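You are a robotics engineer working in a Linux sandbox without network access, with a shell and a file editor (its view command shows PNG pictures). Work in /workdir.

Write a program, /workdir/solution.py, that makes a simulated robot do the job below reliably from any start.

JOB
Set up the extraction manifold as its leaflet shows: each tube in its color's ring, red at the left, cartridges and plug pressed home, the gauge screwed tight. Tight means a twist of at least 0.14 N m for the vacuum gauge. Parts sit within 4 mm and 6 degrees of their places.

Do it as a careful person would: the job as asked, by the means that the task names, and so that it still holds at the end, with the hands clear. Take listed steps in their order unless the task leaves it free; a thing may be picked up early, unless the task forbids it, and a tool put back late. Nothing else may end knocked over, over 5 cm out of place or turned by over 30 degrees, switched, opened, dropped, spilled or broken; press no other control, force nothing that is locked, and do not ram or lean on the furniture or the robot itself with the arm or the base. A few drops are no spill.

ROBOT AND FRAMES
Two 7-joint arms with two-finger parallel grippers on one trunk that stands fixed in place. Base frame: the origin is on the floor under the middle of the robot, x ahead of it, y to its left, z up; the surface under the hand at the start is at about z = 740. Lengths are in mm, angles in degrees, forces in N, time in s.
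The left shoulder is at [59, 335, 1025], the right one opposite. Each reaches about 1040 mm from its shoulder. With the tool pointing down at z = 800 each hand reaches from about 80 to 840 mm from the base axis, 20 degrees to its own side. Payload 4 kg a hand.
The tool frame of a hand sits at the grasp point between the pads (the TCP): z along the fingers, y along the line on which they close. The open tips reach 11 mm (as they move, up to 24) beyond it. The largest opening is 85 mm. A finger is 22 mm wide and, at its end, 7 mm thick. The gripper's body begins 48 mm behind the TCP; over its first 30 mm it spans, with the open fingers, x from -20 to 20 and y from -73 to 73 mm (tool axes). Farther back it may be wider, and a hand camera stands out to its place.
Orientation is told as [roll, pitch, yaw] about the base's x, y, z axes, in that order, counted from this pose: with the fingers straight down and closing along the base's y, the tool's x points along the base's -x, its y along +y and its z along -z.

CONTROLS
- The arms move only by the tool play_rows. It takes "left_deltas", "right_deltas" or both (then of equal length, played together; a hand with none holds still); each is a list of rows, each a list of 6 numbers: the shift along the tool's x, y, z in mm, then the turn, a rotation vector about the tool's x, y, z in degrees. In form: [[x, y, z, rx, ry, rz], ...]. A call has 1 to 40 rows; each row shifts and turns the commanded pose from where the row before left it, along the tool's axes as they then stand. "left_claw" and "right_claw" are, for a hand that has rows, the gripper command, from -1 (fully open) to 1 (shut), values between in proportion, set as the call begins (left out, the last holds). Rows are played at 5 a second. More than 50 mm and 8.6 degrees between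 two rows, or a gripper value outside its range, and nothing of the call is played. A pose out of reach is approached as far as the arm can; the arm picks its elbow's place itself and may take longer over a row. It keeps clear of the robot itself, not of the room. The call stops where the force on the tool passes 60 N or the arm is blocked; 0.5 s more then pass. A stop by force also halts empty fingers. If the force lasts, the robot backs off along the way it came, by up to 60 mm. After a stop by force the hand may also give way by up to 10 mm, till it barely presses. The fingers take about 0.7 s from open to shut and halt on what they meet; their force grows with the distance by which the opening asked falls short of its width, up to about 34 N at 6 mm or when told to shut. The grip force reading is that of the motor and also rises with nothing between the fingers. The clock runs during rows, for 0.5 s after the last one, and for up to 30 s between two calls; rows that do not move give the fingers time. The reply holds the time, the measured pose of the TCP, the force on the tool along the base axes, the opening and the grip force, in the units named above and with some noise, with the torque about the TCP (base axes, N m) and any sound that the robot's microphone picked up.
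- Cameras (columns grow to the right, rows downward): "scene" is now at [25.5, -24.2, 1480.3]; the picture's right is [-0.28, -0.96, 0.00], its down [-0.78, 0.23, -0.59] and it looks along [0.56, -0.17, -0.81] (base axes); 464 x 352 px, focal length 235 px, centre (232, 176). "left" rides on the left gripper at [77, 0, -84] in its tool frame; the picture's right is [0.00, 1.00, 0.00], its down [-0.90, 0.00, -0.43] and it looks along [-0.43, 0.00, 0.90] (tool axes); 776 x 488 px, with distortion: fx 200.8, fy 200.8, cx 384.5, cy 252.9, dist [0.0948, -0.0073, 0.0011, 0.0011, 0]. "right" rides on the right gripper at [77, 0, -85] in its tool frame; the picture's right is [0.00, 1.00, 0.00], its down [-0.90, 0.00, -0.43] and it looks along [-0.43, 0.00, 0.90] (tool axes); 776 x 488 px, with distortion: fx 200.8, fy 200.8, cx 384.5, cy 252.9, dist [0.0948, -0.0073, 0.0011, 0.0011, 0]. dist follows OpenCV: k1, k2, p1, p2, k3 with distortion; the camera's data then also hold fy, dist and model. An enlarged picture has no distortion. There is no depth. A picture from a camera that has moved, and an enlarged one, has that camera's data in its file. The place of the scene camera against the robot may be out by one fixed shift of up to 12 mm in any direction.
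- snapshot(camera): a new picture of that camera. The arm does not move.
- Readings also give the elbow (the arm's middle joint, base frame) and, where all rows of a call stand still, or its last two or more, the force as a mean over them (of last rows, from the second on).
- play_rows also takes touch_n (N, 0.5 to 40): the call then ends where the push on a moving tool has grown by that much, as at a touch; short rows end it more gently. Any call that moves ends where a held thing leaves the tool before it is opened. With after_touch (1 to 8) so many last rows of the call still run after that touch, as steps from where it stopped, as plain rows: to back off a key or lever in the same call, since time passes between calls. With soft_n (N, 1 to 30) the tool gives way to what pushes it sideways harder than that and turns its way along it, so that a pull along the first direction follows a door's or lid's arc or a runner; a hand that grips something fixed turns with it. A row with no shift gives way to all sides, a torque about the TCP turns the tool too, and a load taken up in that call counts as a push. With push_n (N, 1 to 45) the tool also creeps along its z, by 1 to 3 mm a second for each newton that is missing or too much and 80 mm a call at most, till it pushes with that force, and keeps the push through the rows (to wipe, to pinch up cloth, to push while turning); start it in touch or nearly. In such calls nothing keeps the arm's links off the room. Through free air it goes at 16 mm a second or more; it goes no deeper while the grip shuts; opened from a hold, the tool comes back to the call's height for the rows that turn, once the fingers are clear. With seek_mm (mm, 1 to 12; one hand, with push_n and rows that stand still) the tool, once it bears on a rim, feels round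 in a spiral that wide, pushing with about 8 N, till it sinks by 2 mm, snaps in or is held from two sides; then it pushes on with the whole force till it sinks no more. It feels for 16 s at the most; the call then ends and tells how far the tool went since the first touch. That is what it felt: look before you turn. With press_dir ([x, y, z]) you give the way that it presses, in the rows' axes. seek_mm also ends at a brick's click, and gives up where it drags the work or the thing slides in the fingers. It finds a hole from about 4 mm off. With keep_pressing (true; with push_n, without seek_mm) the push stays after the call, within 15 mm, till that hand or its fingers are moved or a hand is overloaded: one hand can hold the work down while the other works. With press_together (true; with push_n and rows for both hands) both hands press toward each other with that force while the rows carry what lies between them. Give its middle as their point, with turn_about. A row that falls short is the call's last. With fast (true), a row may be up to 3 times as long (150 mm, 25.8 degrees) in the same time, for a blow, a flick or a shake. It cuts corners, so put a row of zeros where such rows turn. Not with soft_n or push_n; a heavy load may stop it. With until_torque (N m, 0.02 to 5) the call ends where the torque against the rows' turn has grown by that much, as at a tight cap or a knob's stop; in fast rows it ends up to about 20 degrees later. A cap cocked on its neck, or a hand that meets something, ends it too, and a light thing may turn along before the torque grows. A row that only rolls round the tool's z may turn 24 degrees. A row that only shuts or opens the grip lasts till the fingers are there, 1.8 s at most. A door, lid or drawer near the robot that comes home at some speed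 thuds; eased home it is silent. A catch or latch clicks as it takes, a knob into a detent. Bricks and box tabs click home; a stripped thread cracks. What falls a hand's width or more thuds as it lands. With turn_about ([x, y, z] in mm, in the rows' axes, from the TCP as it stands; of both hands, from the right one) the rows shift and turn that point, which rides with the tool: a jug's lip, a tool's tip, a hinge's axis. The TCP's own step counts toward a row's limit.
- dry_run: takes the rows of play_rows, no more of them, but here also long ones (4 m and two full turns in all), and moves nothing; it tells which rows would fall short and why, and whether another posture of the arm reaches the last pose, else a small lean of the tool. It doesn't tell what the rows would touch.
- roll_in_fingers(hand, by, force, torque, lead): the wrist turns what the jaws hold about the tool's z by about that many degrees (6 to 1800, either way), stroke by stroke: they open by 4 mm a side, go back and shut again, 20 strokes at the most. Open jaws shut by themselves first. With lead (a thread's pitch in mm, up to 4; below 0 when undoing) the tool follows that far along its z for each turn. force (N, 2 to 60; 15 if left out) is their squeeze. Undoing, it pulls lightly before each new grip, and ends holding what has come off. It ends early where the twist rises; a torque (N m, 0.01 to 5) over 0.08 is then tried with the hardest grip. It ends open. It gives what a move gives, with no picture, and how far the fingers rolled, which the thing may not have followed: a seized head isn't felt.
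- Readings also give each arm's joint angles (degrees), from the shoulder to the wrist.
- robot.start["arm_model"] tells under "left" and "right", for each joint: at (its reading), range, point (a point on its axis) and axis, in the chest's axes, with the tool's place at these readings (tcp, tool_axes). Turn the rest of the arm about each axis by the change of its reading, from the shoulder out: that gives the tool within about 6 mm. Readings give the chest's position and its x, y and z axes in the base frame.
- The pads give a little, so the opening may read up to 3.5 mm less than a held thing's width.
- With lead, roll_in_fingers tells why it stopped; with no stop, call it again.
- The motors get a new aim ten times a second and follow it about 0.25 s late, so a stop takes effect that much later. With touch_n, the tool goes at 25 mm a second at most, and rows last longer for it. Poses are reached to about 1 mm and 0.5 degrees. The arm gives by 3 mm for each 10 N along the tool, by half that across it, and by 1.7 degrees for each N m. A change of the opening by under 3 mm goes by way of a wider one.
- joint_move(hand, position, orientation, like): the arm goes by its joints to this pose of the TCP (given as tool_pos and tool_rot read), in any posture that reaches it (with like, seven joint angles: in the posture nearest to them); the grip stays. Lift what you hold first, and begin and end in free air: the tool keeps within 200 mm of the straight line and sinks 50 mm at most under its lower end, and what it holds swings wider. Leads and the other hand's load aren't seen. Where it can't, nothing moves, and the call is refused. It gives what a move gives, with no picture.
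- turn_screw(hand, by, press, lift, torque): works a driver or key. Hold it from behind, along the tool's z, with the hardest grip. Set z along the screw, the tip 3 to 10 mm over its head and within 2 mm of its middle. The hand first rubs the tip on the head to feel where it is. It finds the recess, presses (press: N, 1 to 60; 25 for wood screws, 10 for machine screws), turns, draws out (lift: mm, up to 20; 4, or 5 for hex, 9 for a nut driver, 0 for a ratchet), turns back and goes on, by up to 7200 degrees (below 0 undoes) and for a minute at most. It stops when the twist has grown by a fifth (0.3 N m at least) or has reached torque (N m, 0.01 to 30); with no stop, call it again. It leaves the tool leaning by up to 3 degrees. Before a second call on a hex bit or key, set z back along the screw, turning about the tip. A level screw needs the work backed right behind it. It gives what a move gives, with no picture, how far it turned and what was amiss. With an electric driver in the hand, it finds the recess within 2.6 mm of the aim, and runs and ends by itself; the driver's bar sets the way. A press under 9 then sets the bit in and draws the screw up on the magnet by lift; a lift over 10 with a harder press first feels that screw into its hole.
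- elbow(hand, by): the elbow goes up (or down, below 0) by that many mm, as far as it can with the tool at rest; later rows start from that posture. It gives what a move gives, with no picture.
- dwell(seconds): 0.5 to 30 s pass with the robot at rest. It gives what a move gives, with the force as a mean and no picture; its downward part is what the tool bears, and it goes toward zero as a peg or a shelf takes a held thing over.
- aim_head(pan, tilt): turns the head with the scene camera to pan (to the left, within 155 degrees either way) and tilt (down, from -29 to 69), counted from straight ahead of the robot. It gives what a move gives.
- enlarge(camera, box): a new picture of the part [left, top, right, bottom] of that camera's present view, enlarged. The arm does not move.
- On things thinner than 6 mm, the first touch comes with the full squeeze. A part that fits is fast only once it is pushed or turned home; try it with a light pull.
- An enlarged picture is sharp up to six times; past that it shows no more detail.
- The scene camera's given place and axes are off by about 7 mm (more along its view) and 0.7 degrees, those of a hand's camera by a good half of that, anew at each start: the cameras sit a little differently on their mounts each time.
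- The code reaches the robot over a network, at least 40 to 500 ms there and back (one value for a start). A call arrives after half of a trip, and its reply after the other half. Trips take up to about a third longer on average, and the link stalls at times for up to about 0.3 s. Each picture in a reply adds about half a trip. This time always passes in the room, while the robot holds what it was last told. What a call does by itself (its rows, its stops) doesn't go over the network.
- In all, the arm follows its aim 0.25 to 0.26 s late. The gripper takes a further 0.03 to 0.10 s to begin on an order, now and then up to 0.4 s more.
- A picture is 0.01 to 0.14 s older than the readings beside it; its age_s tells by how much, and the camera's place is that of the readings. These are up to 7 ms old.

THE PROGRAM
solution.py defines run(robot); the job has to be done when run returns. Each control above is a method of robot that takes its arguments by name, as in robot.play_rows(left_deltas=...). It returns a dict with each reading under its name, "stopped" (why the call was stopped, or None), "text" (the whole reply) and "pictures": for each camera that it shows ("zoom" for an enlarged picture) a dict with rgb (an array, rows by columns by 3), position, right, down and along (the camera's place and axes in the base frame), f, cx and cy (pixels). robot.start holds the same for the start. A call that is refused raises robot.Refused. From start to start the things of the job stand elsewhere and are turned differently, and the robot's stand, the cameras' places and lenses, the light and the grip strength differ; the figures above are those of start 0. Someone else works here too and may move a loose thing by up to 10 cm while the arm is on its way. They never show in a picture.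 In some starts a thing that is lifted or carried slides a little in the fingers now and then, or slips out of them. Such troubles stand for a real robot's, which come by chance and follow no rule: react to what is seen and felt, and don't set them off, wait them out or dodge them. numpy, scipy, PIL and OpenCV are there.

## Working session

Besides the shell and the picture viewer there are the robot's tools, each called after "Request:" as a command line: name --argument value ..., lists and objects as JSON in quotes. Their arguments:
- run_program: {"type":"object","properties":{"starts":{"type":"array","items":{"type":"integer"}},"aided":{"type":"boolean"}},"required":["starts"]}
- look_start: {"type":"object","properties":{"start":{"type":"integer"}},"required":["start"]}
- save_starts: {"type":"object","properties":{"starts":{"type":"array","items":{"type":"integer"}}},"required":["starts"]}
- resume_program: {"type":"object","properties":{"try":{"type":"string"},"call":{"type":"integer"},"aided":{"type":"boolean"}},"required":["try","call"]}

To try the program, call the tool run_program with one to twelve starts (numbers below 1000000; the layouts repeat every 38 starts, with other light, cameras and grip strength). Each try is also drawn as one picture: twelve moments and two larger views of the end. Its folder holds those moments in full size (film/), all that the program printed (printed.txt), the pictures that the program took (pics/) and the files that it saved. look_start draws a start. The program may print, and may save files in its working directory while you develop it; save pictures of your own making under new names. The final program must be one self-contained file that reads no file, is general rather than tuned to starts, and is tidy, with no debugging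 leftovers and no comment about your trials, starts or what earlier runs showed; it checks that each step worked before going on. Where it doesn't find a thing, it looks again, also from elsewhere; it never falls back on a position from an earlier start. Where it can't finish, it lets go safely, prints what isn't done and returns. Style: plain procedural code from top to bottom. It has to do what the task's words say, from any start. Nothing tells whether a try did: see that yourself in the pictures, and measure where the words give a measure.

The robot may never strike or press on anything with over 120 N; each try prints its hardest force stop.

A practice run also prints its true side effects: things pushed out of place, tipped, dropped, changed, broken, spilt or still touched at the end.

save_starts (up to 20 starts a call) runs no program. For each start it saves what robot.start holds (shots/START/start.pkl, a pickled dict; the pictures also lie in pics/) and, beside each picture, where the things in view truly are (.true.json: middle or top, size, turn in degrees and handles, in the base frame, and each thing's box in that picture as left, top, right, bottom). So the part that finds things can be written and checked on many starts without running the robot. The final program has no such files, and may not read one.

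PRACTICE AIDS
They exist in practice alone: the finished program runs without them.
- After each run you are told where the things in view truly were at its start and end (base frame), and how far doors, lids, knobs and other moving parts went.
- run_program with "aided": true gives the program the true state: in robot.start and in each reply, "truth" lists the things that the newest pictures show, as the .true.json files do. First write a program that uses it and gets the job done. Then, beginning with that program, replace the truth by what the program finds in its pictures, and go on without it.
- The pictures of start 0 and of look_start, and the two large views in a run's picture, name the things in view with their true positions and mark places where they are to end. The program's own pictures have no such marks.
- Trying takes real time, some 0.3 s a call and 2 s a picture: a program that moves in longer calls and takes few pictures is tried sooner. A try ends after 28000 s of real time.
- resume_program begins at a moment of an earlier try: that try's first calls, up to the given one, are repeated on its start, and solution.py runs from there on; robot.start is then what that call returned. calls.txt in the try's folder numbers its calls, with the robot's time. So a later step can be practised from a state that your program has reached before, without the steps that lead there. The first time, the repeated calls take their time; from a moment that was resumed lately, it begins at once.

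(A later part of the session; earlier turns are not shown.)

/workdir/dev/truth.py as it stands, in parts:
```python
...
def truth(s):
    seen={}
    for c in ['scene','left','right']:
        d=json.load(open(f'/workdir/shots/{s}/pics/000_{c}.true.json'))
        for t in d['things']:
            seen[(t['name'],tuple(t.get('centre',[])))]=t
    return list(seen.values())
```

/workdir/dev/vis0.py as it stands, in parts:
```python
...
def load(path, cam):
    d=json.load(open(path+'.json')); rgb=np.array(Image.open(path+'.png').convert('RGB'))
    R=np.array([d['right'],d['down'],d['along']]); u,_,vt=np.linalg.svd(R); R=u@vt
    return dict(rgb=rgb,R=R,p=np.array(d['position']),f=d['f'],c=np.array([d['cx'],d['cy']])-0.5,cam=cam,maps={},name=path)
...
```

```bash
cd /workdir && ls -la . src dev && cat src/10_head.py src/40_arm.py dev/survey_prog.py
```

```text
.:
total 76
drwxr-xr-x  8 agent agent  4096 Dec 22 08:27 .
drwxr-xr-x 22 root  root   4096 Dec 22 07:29 ..
drwxr-xr-x  2 agent agent  4096 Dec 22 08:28 dev
drwxr-xr-x  2 agent agent  4096 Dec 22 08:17 pics
drwxr-xr-x 17 agent agent  4096 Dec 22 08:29 runs
drwxr-xr-x 40 agent agent  4096 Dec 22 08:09 shots
-rw-r--r--  1 agent agent  8608 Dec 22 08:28 solution.py
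drwxr-xr-x  2 agent agent  4096 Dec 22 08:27 src
drwxr-xr-x  3 agent agent  4096 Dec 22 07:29 start0
-rw-r--r--  1 agent agent 25837 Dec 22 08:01 truth.txt

dev:
total 68
drwxr-xr-x 2 agent agent 4096 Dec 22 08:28 .
drwxr-xr-x 8 agent agent 4096 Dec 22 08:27 ..
-rw-r--r-- 1 agent agent 2308 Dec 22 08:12 base.py
-rw-r--r-- 1 agent agent  938 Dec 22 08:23 meas1.py
-rw-r--r-- 1 agent agent 2149 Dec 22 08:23 meas2.py
-rw-r--r-- 1 agent agent 1246 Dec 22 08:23 meas3.py
-rw-r--r-- 1 agent agent 5134 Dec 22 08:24 meas4.py
-rw-r--r-- 1 agent agent  727 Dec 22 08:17 mont.py
-rw-r--r-- 1 agent agent  754 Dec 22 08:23 p2.pkl
-rw-r--r-- 1 agent agent  855 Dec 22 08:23 p3.pkl
-rw-r--r-- 1 agent agent 1355 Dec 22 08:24 p4.pkl
-rw-r--r-- 1 agent agent 2057 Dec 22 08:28 survey_prog.py
-rw-r--r-- 1 agent agent 1157 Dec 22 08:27 t_kin.py
-rw-r--r-- 1 agent agent  268 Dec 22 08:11 truth.py
-rw-r--r-- 1 agent agent 5688 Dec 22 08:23 vis0.py

src:
total 16
drwxr-xr-x 2 agent agent 4096 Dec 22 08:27 .
drwxr-xr-x 8 agent agent 4096 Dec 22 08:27 ..
-rw-r--r-- 1 agent agent 2842 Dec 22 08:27 10_head.py
-rw-r--r-- 1 agent agent 3709 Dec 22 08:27 40_arm.py
"""Sets up the solid phase extraction manifold as its leaflet shows.

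Order of work: rack into the tank (red ring away from the valve block), the four tubes, the lid,
the four cartridges, the vent plug in the rear port, the vacuum gauge in the front port.
Things are found by fitting outline models to the hand cameras' pictures. Grips and paths are
chosen against a model of the arms and the bench. Lengths are in mm, poses are 4 x 4 matrices.
"""
import itertools

import cv2
import numpy as np
from scipy.optimize import least_squares
from scipy.spatial.transform import Rotation

TABLE = 740.0
HANDS = ("left", "right")
UP = np.array([0.0, 0.0, 1.0])
FINGERS_DOWN = np.diag([-1.0, 1.0, -1.0, 1.0])

state = {}      # the robot, its newest readings, its cameras and its arms
things = {}     # name -> kind, pose, and whether it is held or in its place


class Setback(Exception):
    """A step did not work out; it may be tried again."""


# ---------------------------------------------------------------- poses

def shift(x=0.0, y=0.0, z=0.0):
    x, y, z = np.broadcast_arrays(x, y, z)
    pose = np.tile(np.eye(4), x.shape + (1, 1))
    pose[..., :3, 3] = np.stack([x, y, z], -1)
    return pose


def turn(axis, degrees):
    angle = np.radians(np.asarray(degrees, float))
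    i, j = {"x": (1, 2), "y": (2, 0), "z": (0, 1)}[axis]
    pose = np.tile(np.eye(4), angle.shape + (1, 1))
    pose[..., i, i] = pose[..., j, j] = np.cos(angle)
    pose[..., j, i] = np.sin(angle)
    pose[..., i, j] = -np.sin(angle)
    return pose


def nudge(step):
    """The pose of a shift (mm) and a rotation vector (degrees)."""
    pose = shift(*step[:3])
    pose[:3, :3] = cv2.Rodrigues(np.radians(np.array(step[3:6], float)))[0]
    return pose


def step_between(a, b):
    change = np.linalg.inv(a) @ b
    return np.r_[change[:3, 3], Rotation.from_matrix(change[:3, :3]).as_rotvec(degrees=True)]


def carry(pose, points):
    return np.asarray(points, float) @ np.swapaxes(pose[..., :3, :3], -1, -2) + pose[..., None, :3, 3]


def spot(pose, x=0.0, y=0.0, z=0.0):
    return pose[..., :3, :3] @ np.array([x, y, z]) + pose[..., :3, 3]


def norm(v):
    return np.linalg.norm(v, axis=-1)


def unit(v):
    return v / (norm(v)[..., None] + 1e-9)


def dot(a, b):
    return (a * b).sum(-1)


def yaw_of(pose):
    return np.degrees(np.arctan2(pose[1, 0], pose[0, 0]))


def tilt_of(pose):
    return np.degrees(np.arccos(np.clip(pose[..., 2, 2], -1, 1)))


def along(origin, axis):
    """A pose with this origin and z axis whose y axis is level."""
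    heading = np.degrees(np.arctan2(axis[..., 1], axis[..., 0]))
    tilt = np.degrees(np.arccos(np.clip(axis[..., 2], -1, 1)))
    return shift(*np.moveaxis(origin, -1, 0)) @ turn("z", heading) @ turn("y", tilt)


def grid(*axes):
    return np.array(list(itertools.product(*axes)), float).T


# ---------------------------------------------------------------- the arms

JOINT_SIGNS = {"left": np.array([-1, 1, 1, 1, 1, 1, 1]), "right": np.array([1, 1, -1, 1, -1, 1, -1])}


def chain(hand, joints):
    """Tool pose, wrist and elbow for joint readings."""
    arm = state["arm"][hand]
    q = np.moveaxis(np.asarray(joints, float) * JOINT_SIGNS[hand], -1, 0)
    elbow = shift(*arm["shoulder"]) @ turn("z", q[0]) @ turn("y", q[1]) @ turn("z", q[2]) @ shift(z=arm["upper"])
    wrist = elbow @ turn("y", q[3]) @ turn("z", q[4]) @ shift(z=arm["fore"])
    tool = wrist @ turn("y", q[5]) @ turn("z", q[6] + arm["roll"]) @ shift(z=arm["hand"])
    return tool, spot(wrist), spot(elbow)


def learn_arms(start):
    state["arm"] = {}
    for hand in HANDS:
        model = start["arm_model"][hand]
        points = np.array(model["point"]) @ np.array(start["chest axes"]) + start["chest position"]
        arm = state["arm"][hand] = {
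            "shoulder": points[1], "upper": norm(points[3] - points[1]), "fore": norm(points[5] - points[3]),
            "hand": norm(np.array(model["tcp"]) - model["point"][5]), "range": np.array(model["range"]), "roll": 0.0}
        arm["roll"] = yaw_of(np.linalg.inv(chain(hand, model["at"])[0]) @ tool_pose(hand))


def postures(hand, tools):
    """Joint readings for tool poses, for several elbow places and both wrist bends, with a cost for each."""
    arm = state["arm"][hand]
    side = 1 if hand == "left" else -1
    swing, bend = grid([-30, -15, 0, 15, 30, 45, 60], [1, -1])
    reach = spot(tools, z=-arm["hand"]) - arm["shoulder"]
    span, ahead = norm(reach), unit(reach)
    a, b = arm["upper"], arm["fore"]
    foot = np.clip((a * a - b * b + span * span) / (2 * span), -a, a)
    top = unit(UP - ahead * ahead[:, 2:])
    out = (np.cos(np.radians(swing))[:, None] * top[:, None]
           + side * np.sin(np.radians(swing))[:, None] * np.cross(top, ahead)[:, None])
    upper = ahead[:, None] * foot[:, None, None] + out * np.sqrt(a * a - foot * foot)[:, None, None]
    frame = along(np.zeros(3), unit(upper))
    fore = np.einsum("nkji,nkj->nki", frame[..., :3, :3], unit(reach[:, None] - upper))
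    frame = frame @ along(np.zeros(3), fore)
    rest = np.swapaxes(frame, -1, -2)[..., :3, :3] @ (tools @ turn("z", -arm["roll"]))[:, None, :3, :3]
    q = np.degrees(np.stack([
        np.arctan2(upper[..., 1], upper[..., 0]), np.arccos(np.clip(upper[..., 2] / a, -1, 1)),
        np.arctan2(fore[..., 1], fore[..., 0]), np.arccos(np.clip(fore[..., 2], -1, 1)),
        np.arctan2(bend * rest[..., 1, 2], bend * rest[..., 0, 2]), bend * np.arccos(np.clip(rest[..., 2, 2], -1, 1)),
        np.arctan2(bend * rest[..., 2, 1], -bend * rest[..., 2, 0])], -1)) * JOINT_SIGNS[hand]
    room = np.minimum(q - arm["range"][:, 0], arm["range"][:, 1] - q)
    room[..., 3] = np.minimum(q[..., 3] - 12, room[..., 3])
    room[..., 5] = np.minimum(np.abs(q[..., 5]) - 5, room[..., 5])
    room[..., [4, 6]] -= 6
    cost = (np.clip(1 - room / 25, 0, None) ** 2).sum(-1) * 3 + ((swing - 10) / 40) ** 2
    cost += (q[..., 0] / 90) ** 4 + (q[..., 2] / 110) ** 4 + 0.5 * (bend < 0)
    return q, np.where((room.min(-1) > 6) & (upper[..., 2] > 60), cost, np.inf)


def solve_arm(hand, stations):
    """The best posture for each run of tool poses (runs, stations, 4, 4): joints at each station, and cost."""
    runs, count = stations.shape[:2]
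    q, cost = postures(hand, stations.reshape(-1, 4, 4))
    q, cost = q.reshape(runs, count, -1, 7), cost.reshape(runs, count, -1).max(1)
    if count > 1:
        cost[np.abs(np.diff(q, axis=1)).max((1, 3)) > 50] = np.inf
    best = cost.argmin(1)
    return q[np.arange(runs), :, best], cost[np.arange(runs), best]

def note(reply):
    state["reading"] = reply
    return reply
def tool_pose(hand):
    pose = shift(*state["reading"][hand + "_tool_pos"])
    pose[:3, :3] = Rotation.from_euler("xyz", state["reading"][hand + "_tool_rot"], degrees=True).as_matrix()
    return pose @ FINGERS_DOWN
def aim(eye, target, yaw):
    sight = unit(np.array(target, float) - eye)
    pose = nudge(np.r_[eye, Rotation.align_vectors([sight], [-UP])[0].as_rotvec(degrees=True)])
    return pose @ turn("z", yaw) @ FINGERS_DOWN @ turn("y", 8) @ shift(-77, 0, 85)
def swing(hand, pose, joints):
    rpy = Rotation.from_matrix((pose @ FINGERS_DOWN)[:3, :3]).as_euler("xyz", degrees=True)
    return note(state["robot"].joint_move(hand=hand, position=spot(pose).tolist(), orientation=rpy.tolist(), like=joints.tolist()))
PARK = {"left": shift(330, 480, 1080) @ turn("z", 150) @ FINGERS_DOWN, "right": shift(330, -600, 1080) @ turn("z", -170) @ FINGERS_DOWN}
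SURVEY = {"right": [((430, -330, 1150), (580, -330), -20), ((480, -40, 1130), (600, -80), -80), ((640, -200, 1150), (560, -170), 180), ((530, -450, 1130), (590, -290), 100)],
          "left": [((450, -80, 1130), (540, -30), 80), ((500, 120, 1150), (650, 90), 20), ((650, 30, 1150), (560, 20), 180), ((600, 270, 1100), (650, 60), -100)]}
def run(robot):
    state["robot"] = robot; note(robot.start); learn_arms(robot.start)
    log = open('log.txt', 'w')
    def go(h, T):
        q, c = solve_arm(h, T[None, None]); t = state['reading']['t']; q0=np.array(state['reading'][h + '_joint angles'])
        r = swing(h, T, q[0, 0])
        print(h, c.round(1), 'dt', round(r['t'] - t, 1), 'dq', np.abs(q0-q[0,0]).max().round(), (np.array(r[h + '_joint angles']) - q[0, 0]).round(), step_between(T, tool_pose(h)).round(1), r['stopped'], file=log)
    go('left', PARK['left'])
    for h in ('right', 'left'):
        for eye, target, yaw in SURVEY[h]:
            go(h, aim(np.array(eye, float), (*target, 760), yaw))
            robot.enlarge(camera=h, box=[175, 33, 595, 297])
        if h == 'right': go(h, PARK[h])
    log.close()
```

```bash
cd /workdir && cat dev/vis0.py dev/truth.py dev/mont.py && ls runs runs/006_start0 runs/006_start0/pics
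```

```text
import numpy as np, cv2, json
from PIL import Image
from scipy.spatial.transform import Rotation as Rot
from scipy.optimize import least_squares
def load(path, cam):
    d=json.load(open(path+'.json')); rgb=np.array(Image.open(path+'.png').convert('RGB'))
    R=np.array([d['right'],d['down'],d['along']]); u,_,vt=np.linalg.svd(R); R=u@vt
    return dict(rgb=rgb,R=R,p=np.array(d['position']),f=d['f'],c=np.array([d['cx'],d['cy']])-0.5,cam=cam,maps={},name=path)
def campose(v,m):
    return Rot.from_rotvec(np.radians(m[3:6])).as_matrix()@v['R'], v['p']+v['R'].T@m[:3]
def project(v,m,P):
    R,p=campose(v,m); q=(P-p)@R.T
    return q[...,:2]/q[...,2:]*v['f']*(1+(m[6] if len(m)>6 else 0))+v['c']
def ray(v,m,uv):
    R,p=campose(v,m); d=np.r_[(np.array(uv)-v['c'])/v['f'],1]@R
    return p,d/np.linalg.norm(d)
HUES=dict(red=(190,50,45),yellow=(200,170,50),green=(50,130,70),blue=(50,80,160),teal=(40,100,125),purple=(110,70,150),brass=(190,145,50))
def opp(x): return np.stack([x[...,0]-x[...,1],(x[...,0]+x[...,1]-2*x[...,2])/3**.5],-1)
def fmap(v,k):
    if k not in v['maps']:
        x=v['rgb'].astype(np.float32)*np.array([1,1,1.07],np.float32)
        if k in('light','dark'):
            m=np.log(x.mean(2)+20)*(1 if k=='light' else -1)
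        else:
            u=opp(np.array(HUES[k],float)); u/=np.linalg.norm(u); c=opp(x)
            m=np.maximum(c@u-np.abs(c@np.array([-u[1],u[0]])),0)/100
        v['maps'][k]=cv2.GaussianBlur(m.astype(np.float32),(0,0),0.8)
    return v['maps'][k]
def line(a,b,out,k,n=10):
    a,b=np.array(a,float),np.array(b,float); t=np.linspace(.08,.92,n)[:,None]
    return a+t*(b-a),np.tile((b-a)/np.linalg.norm(b-a),(n,1)),np.tile(np.array(out,float),(n,1)),k
def arc(c,r,k,sign=1,a0=0,a1=2*np.pi,n=24):
    a=a0+(np.arange(n)+.5)/n*(a1-a0); o=np.stack([np.cos(a),np.sin(a),0*a],1)
    return np.array(c,float)+r*o,np.stack([-np.sin(a),np.cos(a),0*a],1),sign*o,k
def rect(cx,lx,ly,z,k,sign=1,n=10):
    x0,x1,y0,y1=cx-lx/2,cx+lx/2,-ly/2,ly/2
    return [line((x0,y0,z),(x1,y0,z),(0,-sign,0),k,2*n),line((x0,y1,z),(x1,y1,z),(0,sign,0),k,2*n),line((x0,y0,z),(x0,y1,z),(-sign,0,0),k,n),line((x1,y0,z),(x1,y1,z),(sign,0,0),k,n)]
def cyl(xy,r,z0,z1,eye,k,band=False):
    d=eye[:2]-xy; a=np.arctan2(d[1],d[0]); h=np.arccos(min(1,r/np.linalg.norm(d)))
    out=[]
    for s in(-1,1):
        o=np.array([np.cos(a+s*h),np.sin(a+s*h),0]); p=np.r_[xy,0]+r*o
        out.append(line(p+[0,0,z0],p+[0,0,z1],o,k,6))
    for z,s in((z0,-1),(z1,1)):
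        far=(eye[2]-z)*s>0 and not band
        X,T,O,_=arc((*xy,z),r,k,1,*( (a+h,a+2*np.pi-h) if far else (a-h*.9,a+h*.9)),n=10)
        out.append((X,T,O if far else np.tile([0,0,s],(10,1)),k))
    return out
def find_edges(v,m,X,T,O,k,L):
    uv=project(v,m,X); t=project(v,m,X+T*.1)-uv; o=project(v,m,X+O*.1)-uv
    n=np.stack([t[:,1],-t[:,0]],1); n/=np.linalg.norm(n,axis=1)[:,None]+1e-9; n*=np.sign((n*o).sum(1))[:,None]
    s=np.arange(-L-2,L+2.01,.5); P=(uv[:,None]+s[None,:,None]*n[:,None]).astype(np.float32)
    pr=cv2.remap(fmap(v,k),P[...,0],P[...,1],cv2.INTER_LINEAR,borderMode=cv2.BORDER_REPLICATE)
    g=pr[:,:-4]-pr[:,4:]; s=s[2:-2]
    i=np.argmax((g*np.exp(-.5*(s/L)**2))[:,1:-1],1)+1; r=np.arange(len(i))
    a,b,c=g[r,i-1],g[r,i],g[r,i+1]; off=np.clip(.5*(a-c)/np.minimum(a-2*b+c,-1e-6),-1,1)*.5
    H,W=v['rgb'].shape[:2]; ok=(uv[:,0]>3)&(uv[:,0]<W-4)&(uv[:,1]>3)&(uv[:,1]<H-4)
    return uv+(s[i]+off)[:,None]*n,n,np.clip(b/.15,0,1)*ok
def world(pose,prims):
    R=Rot.from_rotvec(np.radians(pose[3:6])).as_matrix()
    return [(X@R.T+pose[:3],T@R.T,O@R.T,k) for X,T,O,k in prims]
def bundle(par,free,items,Ls=(10,6,4,3,2),verbose=True):
    """par: dict of arrays; free: {name: indices}; items: (view, posekey, modelfn(par, eye))"""
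    def unpack(x):
        p={k:np.array(a,float) for k,a in par.items()}; i=0
        for k,ix in free.items(): p[k][ix]=x[i:i+len(ix)]; i+=len(ix)
        return p
    def prims(p,v,key,fn):
        R=Rot.from_rotvec(np.radians(p[key][3:6])).as_matrix(); eye=R.T@(campose(v,p[v['cam']])[1]-p[key][:3])
        return world(p[key],fn(p,eye))
    x=np.concatenate([np.array(par[k],float)[ix] for k,ix in free.items()])
    for L in Ls:
        p=unpack(x); E=[[np.concatenate(a) for a in zip(*[find_edges(v,p[v['cam']],*pr,L) for pr in prims(p,v,key,fn)])] for v,key,fn in items]
        def res(x):
            p=unpack(x)
            return np.concatenate([((project(v,p[v['cam']],np.concatenate([q[0] for q in prims(p,v,key,fn)]))-e[0])*e[1]).sum(1)*e[2] for (v,key,fn),e in zip(items,E)])
        r=least_squares(res,x,loss='cauchy',f_scale=L/6,max_nfev=12); x=r.x
    p=unpack(x); w=np.concatenate([e[2] for e in E])
    if verbose:
        print('median res',np.median(np.abs(r.fun[w>.5])),'n',(w>.5).sum(),len(w))
        for k in free: print(k,np.round(p[k],3))
    return p,[(v,prims(p,v,key,fn)) for v,key,fn in items]
def draw(p,drawn,out,cols=2,scale=1):
    ims={}
    for v,prs in drawn:
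        im=ims.setdefault(v['name'],cv2.resize(v['rgb'],None,fx=scale,fy=scale,interpolation=cv2.INTER_CUBIC))
        for X,T,O,k in prs:
            for u in project(v,p[v['cam']],X): 
                if np.abs(u).max()<5000: cv2.circle(im,tuple(np.round(((u+.5)*scale-.5)*16).astype(int)),18,(255,0,255),-1,cv2.LINE_AA,4)
    ims=[np.pad(i[::-1,::-1],((0,488*scale-i.shape[0]),(0,776*scale-i.shape[1]),(0,0))) for i in ims.values()]
    while len(ims)%cols: ims.append(ims[0]*0)
    Image.fromarray(np.vstack([np.hstack(ims[i:i+cols]) for i in range(0,len(ims),cols)])).save(out)
def tri(obs,m):
    A=np.zeros((3,3));b=np.zeros(3)
    for v,uv in obs:
        p,d=ray(v,m,uv); M=np.eye(3)-np.outer(d,d); A+=M; b+=M@p
    return np.linalg.solve(A,b)
import json
def truth(s):
    seen={}
    for c in ['scene','left','right']:
        d=json.load(open(f'/workdir/shots/{s}/pics/000_{c}.true.json'))
        for t in d['things']:
            seen[(t['name'],tuple(t.get('centre',[])))]=t
    return list(seen.values())
import sys
from PIL import Image, ImageDraw
def mont(files, out, cols=3, rot=0, size=None):
    ims=[Image.open(f).convert('RGB').rotate(rot) for f in files]
    if size: ims=[i.resize((size,int(i.height*size/i.width)),Image.LANCZOS) for i in ims]
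    W=max(i.width for i in ims); H=max(i.height for i in ims)
    rows=(len(ims)+cols-1)//cols
    im=Image.new('RGB',(W*cols,H*rows))
    for k,i in enumerate(ims):
        ImageDraw.Draw(i).text((3,3),'/'.join(files[k].split('/')[-3::2]),fill=(255,255,0))
        im.paste(i,((k%cols)*W,(k//cols)*H))
    im.save(out)
if __name__=='__main__':
    out,cols,rot,size=sys.argv[1],int(sys.argv[2]),int(sys.argv[3]),int(sys.argv[4])
    mont(sys.argv[5:],out,cols,rot,size or None)
runs:
003_start0
004_start0
005_start0
006_start0
006_start12
006_start15
006_start16
006_start17
006_start26
006_start29
006_start3
006_start30
006_start33
006_start6
006_start8

runs/006_start0:
calls.txt
film
film.png
log.txt
pics
printed.txt
solution.py

runs/006_start0/pics:
000_left.json
000_left.png
000_right.json
000_right.png
000_scene.json
000_scene.png
004_zoom.json
004_zoom.png
007_zoom.json
007_zoom.png
010_zoom.json
010_zoom.png
012_zoom.json
012_zoom.png
017_zoom.json
017_zoom.png
020_zoom.json
020_zoom.png
023_zoom.json
023_zoom.png
025_zoom.json
025_zoom.png
```

View /workdir/start0/pics/000_scene.png

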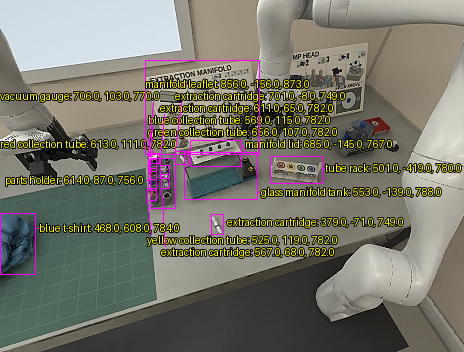

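```bash
cd /workdir && python dev/mont.py pics/a.png 2 0 0 runs/006_start17/pics/*_zoom.png && cat runs/006_start17/log.txt && cat runs/006_start17/pics/004_zoom.json && python -c "
from dev.truth import truth
for t in truth(17): print(t)
"
```

```text
left [1.2] dt 7.2 dq 135.0 [ 7. -0. 11.  1.  1.  0.  3.] [-0.1  0.5  0.   0.1 -0.2  0.1] None
right [0.5] dt 2.0 dq 24.0 [ 0.  1.  1. -1.  1.  0.  1.] [-0.  -0.4 -0.3  0.   0.1  0.1] None
right [0.] dt 5.8 dq 98.0 [ 1.  0.  2. -1. -1. -0.  2.] [-0.5  0.4 -0.5  0.2 -0.1 -0.1] None
right [0.] dt 4.8 dq 79.0 [-0.  0.  1.  0. -0. -0.  1.] [ 0.  -0.1  0.3 -0.  -0.1  0. ] None
right [0.1] dt 2.9 dq 42.0 [-2. -0. -1.  0.  0. -0.  1.] [ 0.5  0.5 -0.4  0.1  0.2  0.2] None
right [0.1] dt 6.7 dq 117.0 [-1.  0. -0. -0.  0. -0.  1.] [ 0.1 -0.5  0.5 -0.2 -0.   0.1] None
left [0.] dt 6.8 dq 136.0 [-0.  0.  1.  0. -0. -1.  1.] [-0.3 -0.4  0.5 -0.   0.1 -0.1] None
left [0.] dt 5.2 dq 86.0 [-1.  1. -1. -0.  0. -0.  0.] [ 0.4  0.3  0.1  0.1  0.2 -0.3] None
left [1.1] dt 9.2 dq 167.0 [ 0. -0.  2.  1. -2. -1.  1.] [ 0.2  0.2  0.3  0.  -0.  -0.1] None
left [0.] dt 3.6 dq 56.0 [ 1.  0.  3. -0. -2.  0.  2.] [-0.2  0.3 -0.3 -0.1  0.   0.3] None
{"position": [430.0, -329.7, 1148.7], "right": [0.3209, 0.9392, 0.1217], "down": [0.7298, -0.3272, 0.6003], "along": [0.6037, -0.1038, -0.7905], "f": 397.1, "cx": 388.1, "cy": 400.6, "age_s": 0.131}{'name': 'glass manifold tank', 'centre': [468.0, -109.0, 788.0], 'size': [262.0, 86.0, 97.0], 'yaw': -14.0, 'tilt': 0, 'foot_top_z': [740.0, 837.0], 'box': [397, 18, 566, 263]}
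{'name': 'tube rack', 'centre': [466.0, -305.0, 780.0], 'size': [183.0, 57.0, 80.0], 'yaw': 2.0, 'tilt': 0, 'foot_top_z': [740.0, 820.0], 'box': [276, 98, 348, 245]}
{'name': 'manifold lid', 'centre': [670.0, -114.0, 767.0], 'size': [200.0, 74.0, 54.0], 'yaw': 92.0, 'tilt': 0, 'foot_top_z': [740.0, 794.0], 'box': [379, 269, 487, 307]}
{'name': 'red collection tube', 'centre': [605.0, 98.0, 782.0], 'size': [16.0, 16.0, 75.0], 'yaw': -90.0, 'tilt': 0, 'foot_top_z': [745.0, 820.0], 'box': [554, 256, 595, 281]}
{'name': 'yellow collection tube', 'centre': [517.0, 98.0, 782.0], 'size': [16.0, 16.0, 75.0], 'yaw': -90.0, 'tilt': 0, 'foot_top_z': [745.0, 820.0], 'box': [575, 203, 627, 225]}
{'name': 'green collection tube', 'centre': [649.0, 98.0, 782.0], 'size': [16.0, 16.0, 75.0], 'yaw': -90.0, 'tilt': 0, 'foot_top_z': [745.0, 820.0], 'box': [546, 279, 583, 305]}
{'name': 'blue collection tube', 'centre': [561.0, 98.0, 782.0], 'size': [16.0, 16.0, 75.0], 'yaw': -90.0, 'tilt': 0, 'foot_top_z': [745.0, 820.0], 'box': [564, 232, 609, 255]}
{'name': 'extraction cartridge', 'centre': [399.0, 16.0, 749.0], 'size': [22.0, 22.0, 75.0], 'yaw': 111.0, 'tilt': 87, 'foot_top_z': [736.0, 762.0], 'box': [532, 87, 559, 154]}
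{'name': 'extraction cartridge', 'centre': [563.0, 52.0, 782.0], 'size': [22.0, 22.0, 75.0], 'yaw': -90.0, 'tilt': 3, 'foot_top_z': [744.0, 821.0], 'box': [534, 232, 572, 259]}
{'name': 'extraction cartridge', 'centre': [568.0, 0.0, 749.0], 'size': [22.0, 22.0, 75.0], 'yaw': 152.0, 'tilt': 87, 'foot_top_z': [734.0, 764.0], 'box': [475, 225, 518, 245]}
{'name': 'extraction cartridge', 'centre': [656.0, 25.0, 752.0], 'size': [22.0, 22.0, 75.0], 'yaw': -67.0, 'tilt': 92, 'foot_top_z': [738.0, 766.0], 'box': [491, 261, 509, 295]}
{'name': 'vacuum gauge', 'centre': [747.0, 101.0, 760.0], 'size': [40.0, 40.0, 36.0], 'yaw': 89.0, 'tilt': 91, 'foot_top_z': [731.0, 788.0], 'box': [518, 312, 546, 334]}
{'name': 'vent plug', 'centre': [733.0, -1.0, 754.0], 'size': [16.0, 16.0, 29.0], 'yaw': -67.0, 'tilt': 0, 'foot_top_z': [740.0, 769.0]}
{'name': 'parts holder', 'centre': [609.0, 74.0, 756.0], 'size': [88.0, 224.0, 32.0], 'yaw': -90.0, 'tilt': 0, 'foot_top_z': [740.0, 772.0], 'box': [496, 192, 596, 307]}
{'name': 'manifold leaflet', 'centre': [874.0, -120.0, 873.0], 'size': [420.0, 193.0, 265.0], 'yaw': -90.0, 'tilt': 0, 'foot_top_z': [740.0, 1005.0], 'box': [314, 322, 602, 524]}
```

View /workdir/pics/a.png

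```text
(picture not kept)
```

```bash
cd /workdir && python -c "
from dev.truth import truth
for t in truth(0): print(t['name'],t['centre'],t['yaw'],t['tilt'],t['foot_top_z'])
import pickle,numpy as np
np.set_printoptions(suppress=True,precision=2)
for f in ('p2','p3','p4'):
    print(f,{k:np.array(v) for k,v in pickle.load(open('dev/%s.pkl'%f,'rb')).items()})
"; cat dev/base.py; cat runs/006_start0/calls.txt | head -8
```

```text
glass manifold tank [553.0, -139.0, 788.0] -84.0 0 [740.0, 837.0]
tube rack [501.0, -419.0, 780.0] -116.0 0 [740.0, 820.0]
manifold lid [685.0, -145.0, 767.0] -85.0 0 [740.0, 794.0]
red collection tube [613.0, 111.0, 782.0] -95.0 0 [745.0, 820.0]
yellow collection tube [525.0, 119.0, 782.0] -95.0 0 [745.0, 820.0]
green collection tube [656.0, 107.0, 782.0] -95.0 0 [745.0, 820.0]
blue collection tube [569.0, 115.0, 782.0] -95.0 0 [745.0, 820.0]
extraction cartridge [379.0, -71.0, 749.0] -80.0 87 [736.0, 762.0]
extraction cartridge [567.0, 68.0, 782.0] -95.0 3 [744.0, 821.0]
extraction cartridge [611.0, 65.0, 782.0] -95.0 3 [744.0, 821.0]
extraction cartridge [701.0, -8.0, 749.0] 111.0 87 [732.0, 766.0]
vacuum gauge [706.0, 103.0, 770.0] -95.0 0 [752.0, 788.0]
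vent plug [726.0, -30.0, 748.0] -168.0 90 [739.0, 757.0]
parts holder [614.0, 87.0, 756.0] -95.0 0 [740.0, 772.0]
manifold leaflet [856.0, -156.0, 873.0] -88.0 0 [740.0, 1005.0]
import numpy as np, cv2, time, pickle
from scipy.spatial.transform import Rotation as Rot
R0 = np.diag([-1.0, 1.0, -1.0])
def rot_of(rpy): return Rot.from_euler('xyz', rpy, degrees=True).as_matrix() @ R0
def rpy_of(R): return Rot.from_matrix(R @ R0.T).as_euler('xyz', degrees=True)
S = {}
def note(r):
    S['last'] = r
    return r
def pose(h):
    r = S['last']
    return np.array(r[h+'_tool_pos'], float), rot_of(r[h+'_tool_rot'])
def rows_to(p0, Ra, p1, Rb, step=45.0, ang=8.0):
    rv = Rot.from_matrix(Ra.T @ Rb).as_rotvec()
    n = int(max(1, np.ceil(np.linalg.norm(p1-p0)/step), np.ceil(np.degrees(np.linalg.norm(rv))/ang)))
    rows = []
    for i in range(n):
        Ri = Ra @ Rot.from_rotvec(rv*i/n).as_matrix()
        rows.append(list(map(float, Ri.T @ (p1-p0)/n)) + list(map(float, np.degrees(rv)/n)))
    return rows
def move(robot, h, p1, R1=None, claw=None, **kw):
    p0, Ra = pose(h)
    if R1 is None: R1 = Ra
    rows = rows_to(p0, Ra, np.array(p1, float), R1)
    a = {h+'_deltas': rows}
    if claw is not None: a[h+'_claw'] = claw
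    r = note(robot.play_rows(**a, **kw))
    print('move', h, np.round(p1), '->', r[h+'_tool_pos'], r[h+'_tool_rot'], r['stopped'], r['t'], list(r.get('pictures', {})))
    return r
def proj_px(pic, P):
    P = np.atleast_2d(np.array(P, float)) - pic['position']
    x, y, z = P @ pic['right'], P @ pic['down'], P @ pic['along']
    a, b = x/z, y/z
    if 'dist' in pic:
        k1, k2, p1, p2, k3 = pic['dist']; r2 = a*a+b*b
        g = 1+k1*r2+k2*r2*r2+k3*r2**3
        a, b = a*g+2*p1*a*b+p2*(r2+2*a*a), b*g+p1*(r2+2*b*b)+2*p2*a*b
    return np.stack([pic['cx']+pic['f']*a, pic['cy']+pic.get('fy', pic['f'])*b], 1)
def zoom_on(robot, cam, pic, P, rad):
    P = np.array(P, float)
    pts = P + rad*np.array([[1,0,0],[-1,0,0],[0,1,0],[0,-1,0],[0,0,1],[0,0,-1]])
    uv = proj_px(pic, pts)
    h, w = pic['rgb'].shape[:2]
    box = [int(max(0, uv[:,0].min())), int(max(0, uv[:,1].min())), int(min(w, uv[:,0].max())), int(min(h, uv[:,1].max()))]
    return robot.enlarge(camera=cam, box=box)
def view_from(robot, h, target, dist, rpy, off=20.0):
    R = rot_of(rpy)
    a = np.radians(25.5-off)
    d = R @ np.array([-np.sin(a), 0, np.cos(a)])
    cam = np.array(target, float) - d*dist
    return move(robot, h, cam - R @ np.array([77, 0, -85.]), R)
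1 6.6 s joint_move
2 8.6 s joint_move
3 8.9 s enlarge
4 14.9 s joint_move
5 15.1 s enlarge
6 20.1 s joint_move
7 20.3 s enlarge
8 23.4 s joint_moveTraceback (most recent call last):
  File "<string>", line 3, in <module>
    for t in truth(0): print(t['name'],t['centre'],t['yaw'],t['tilt'],t['foot_top_z'])
                                                   ~^^^^^^^
KeyError: 'yaw'
```

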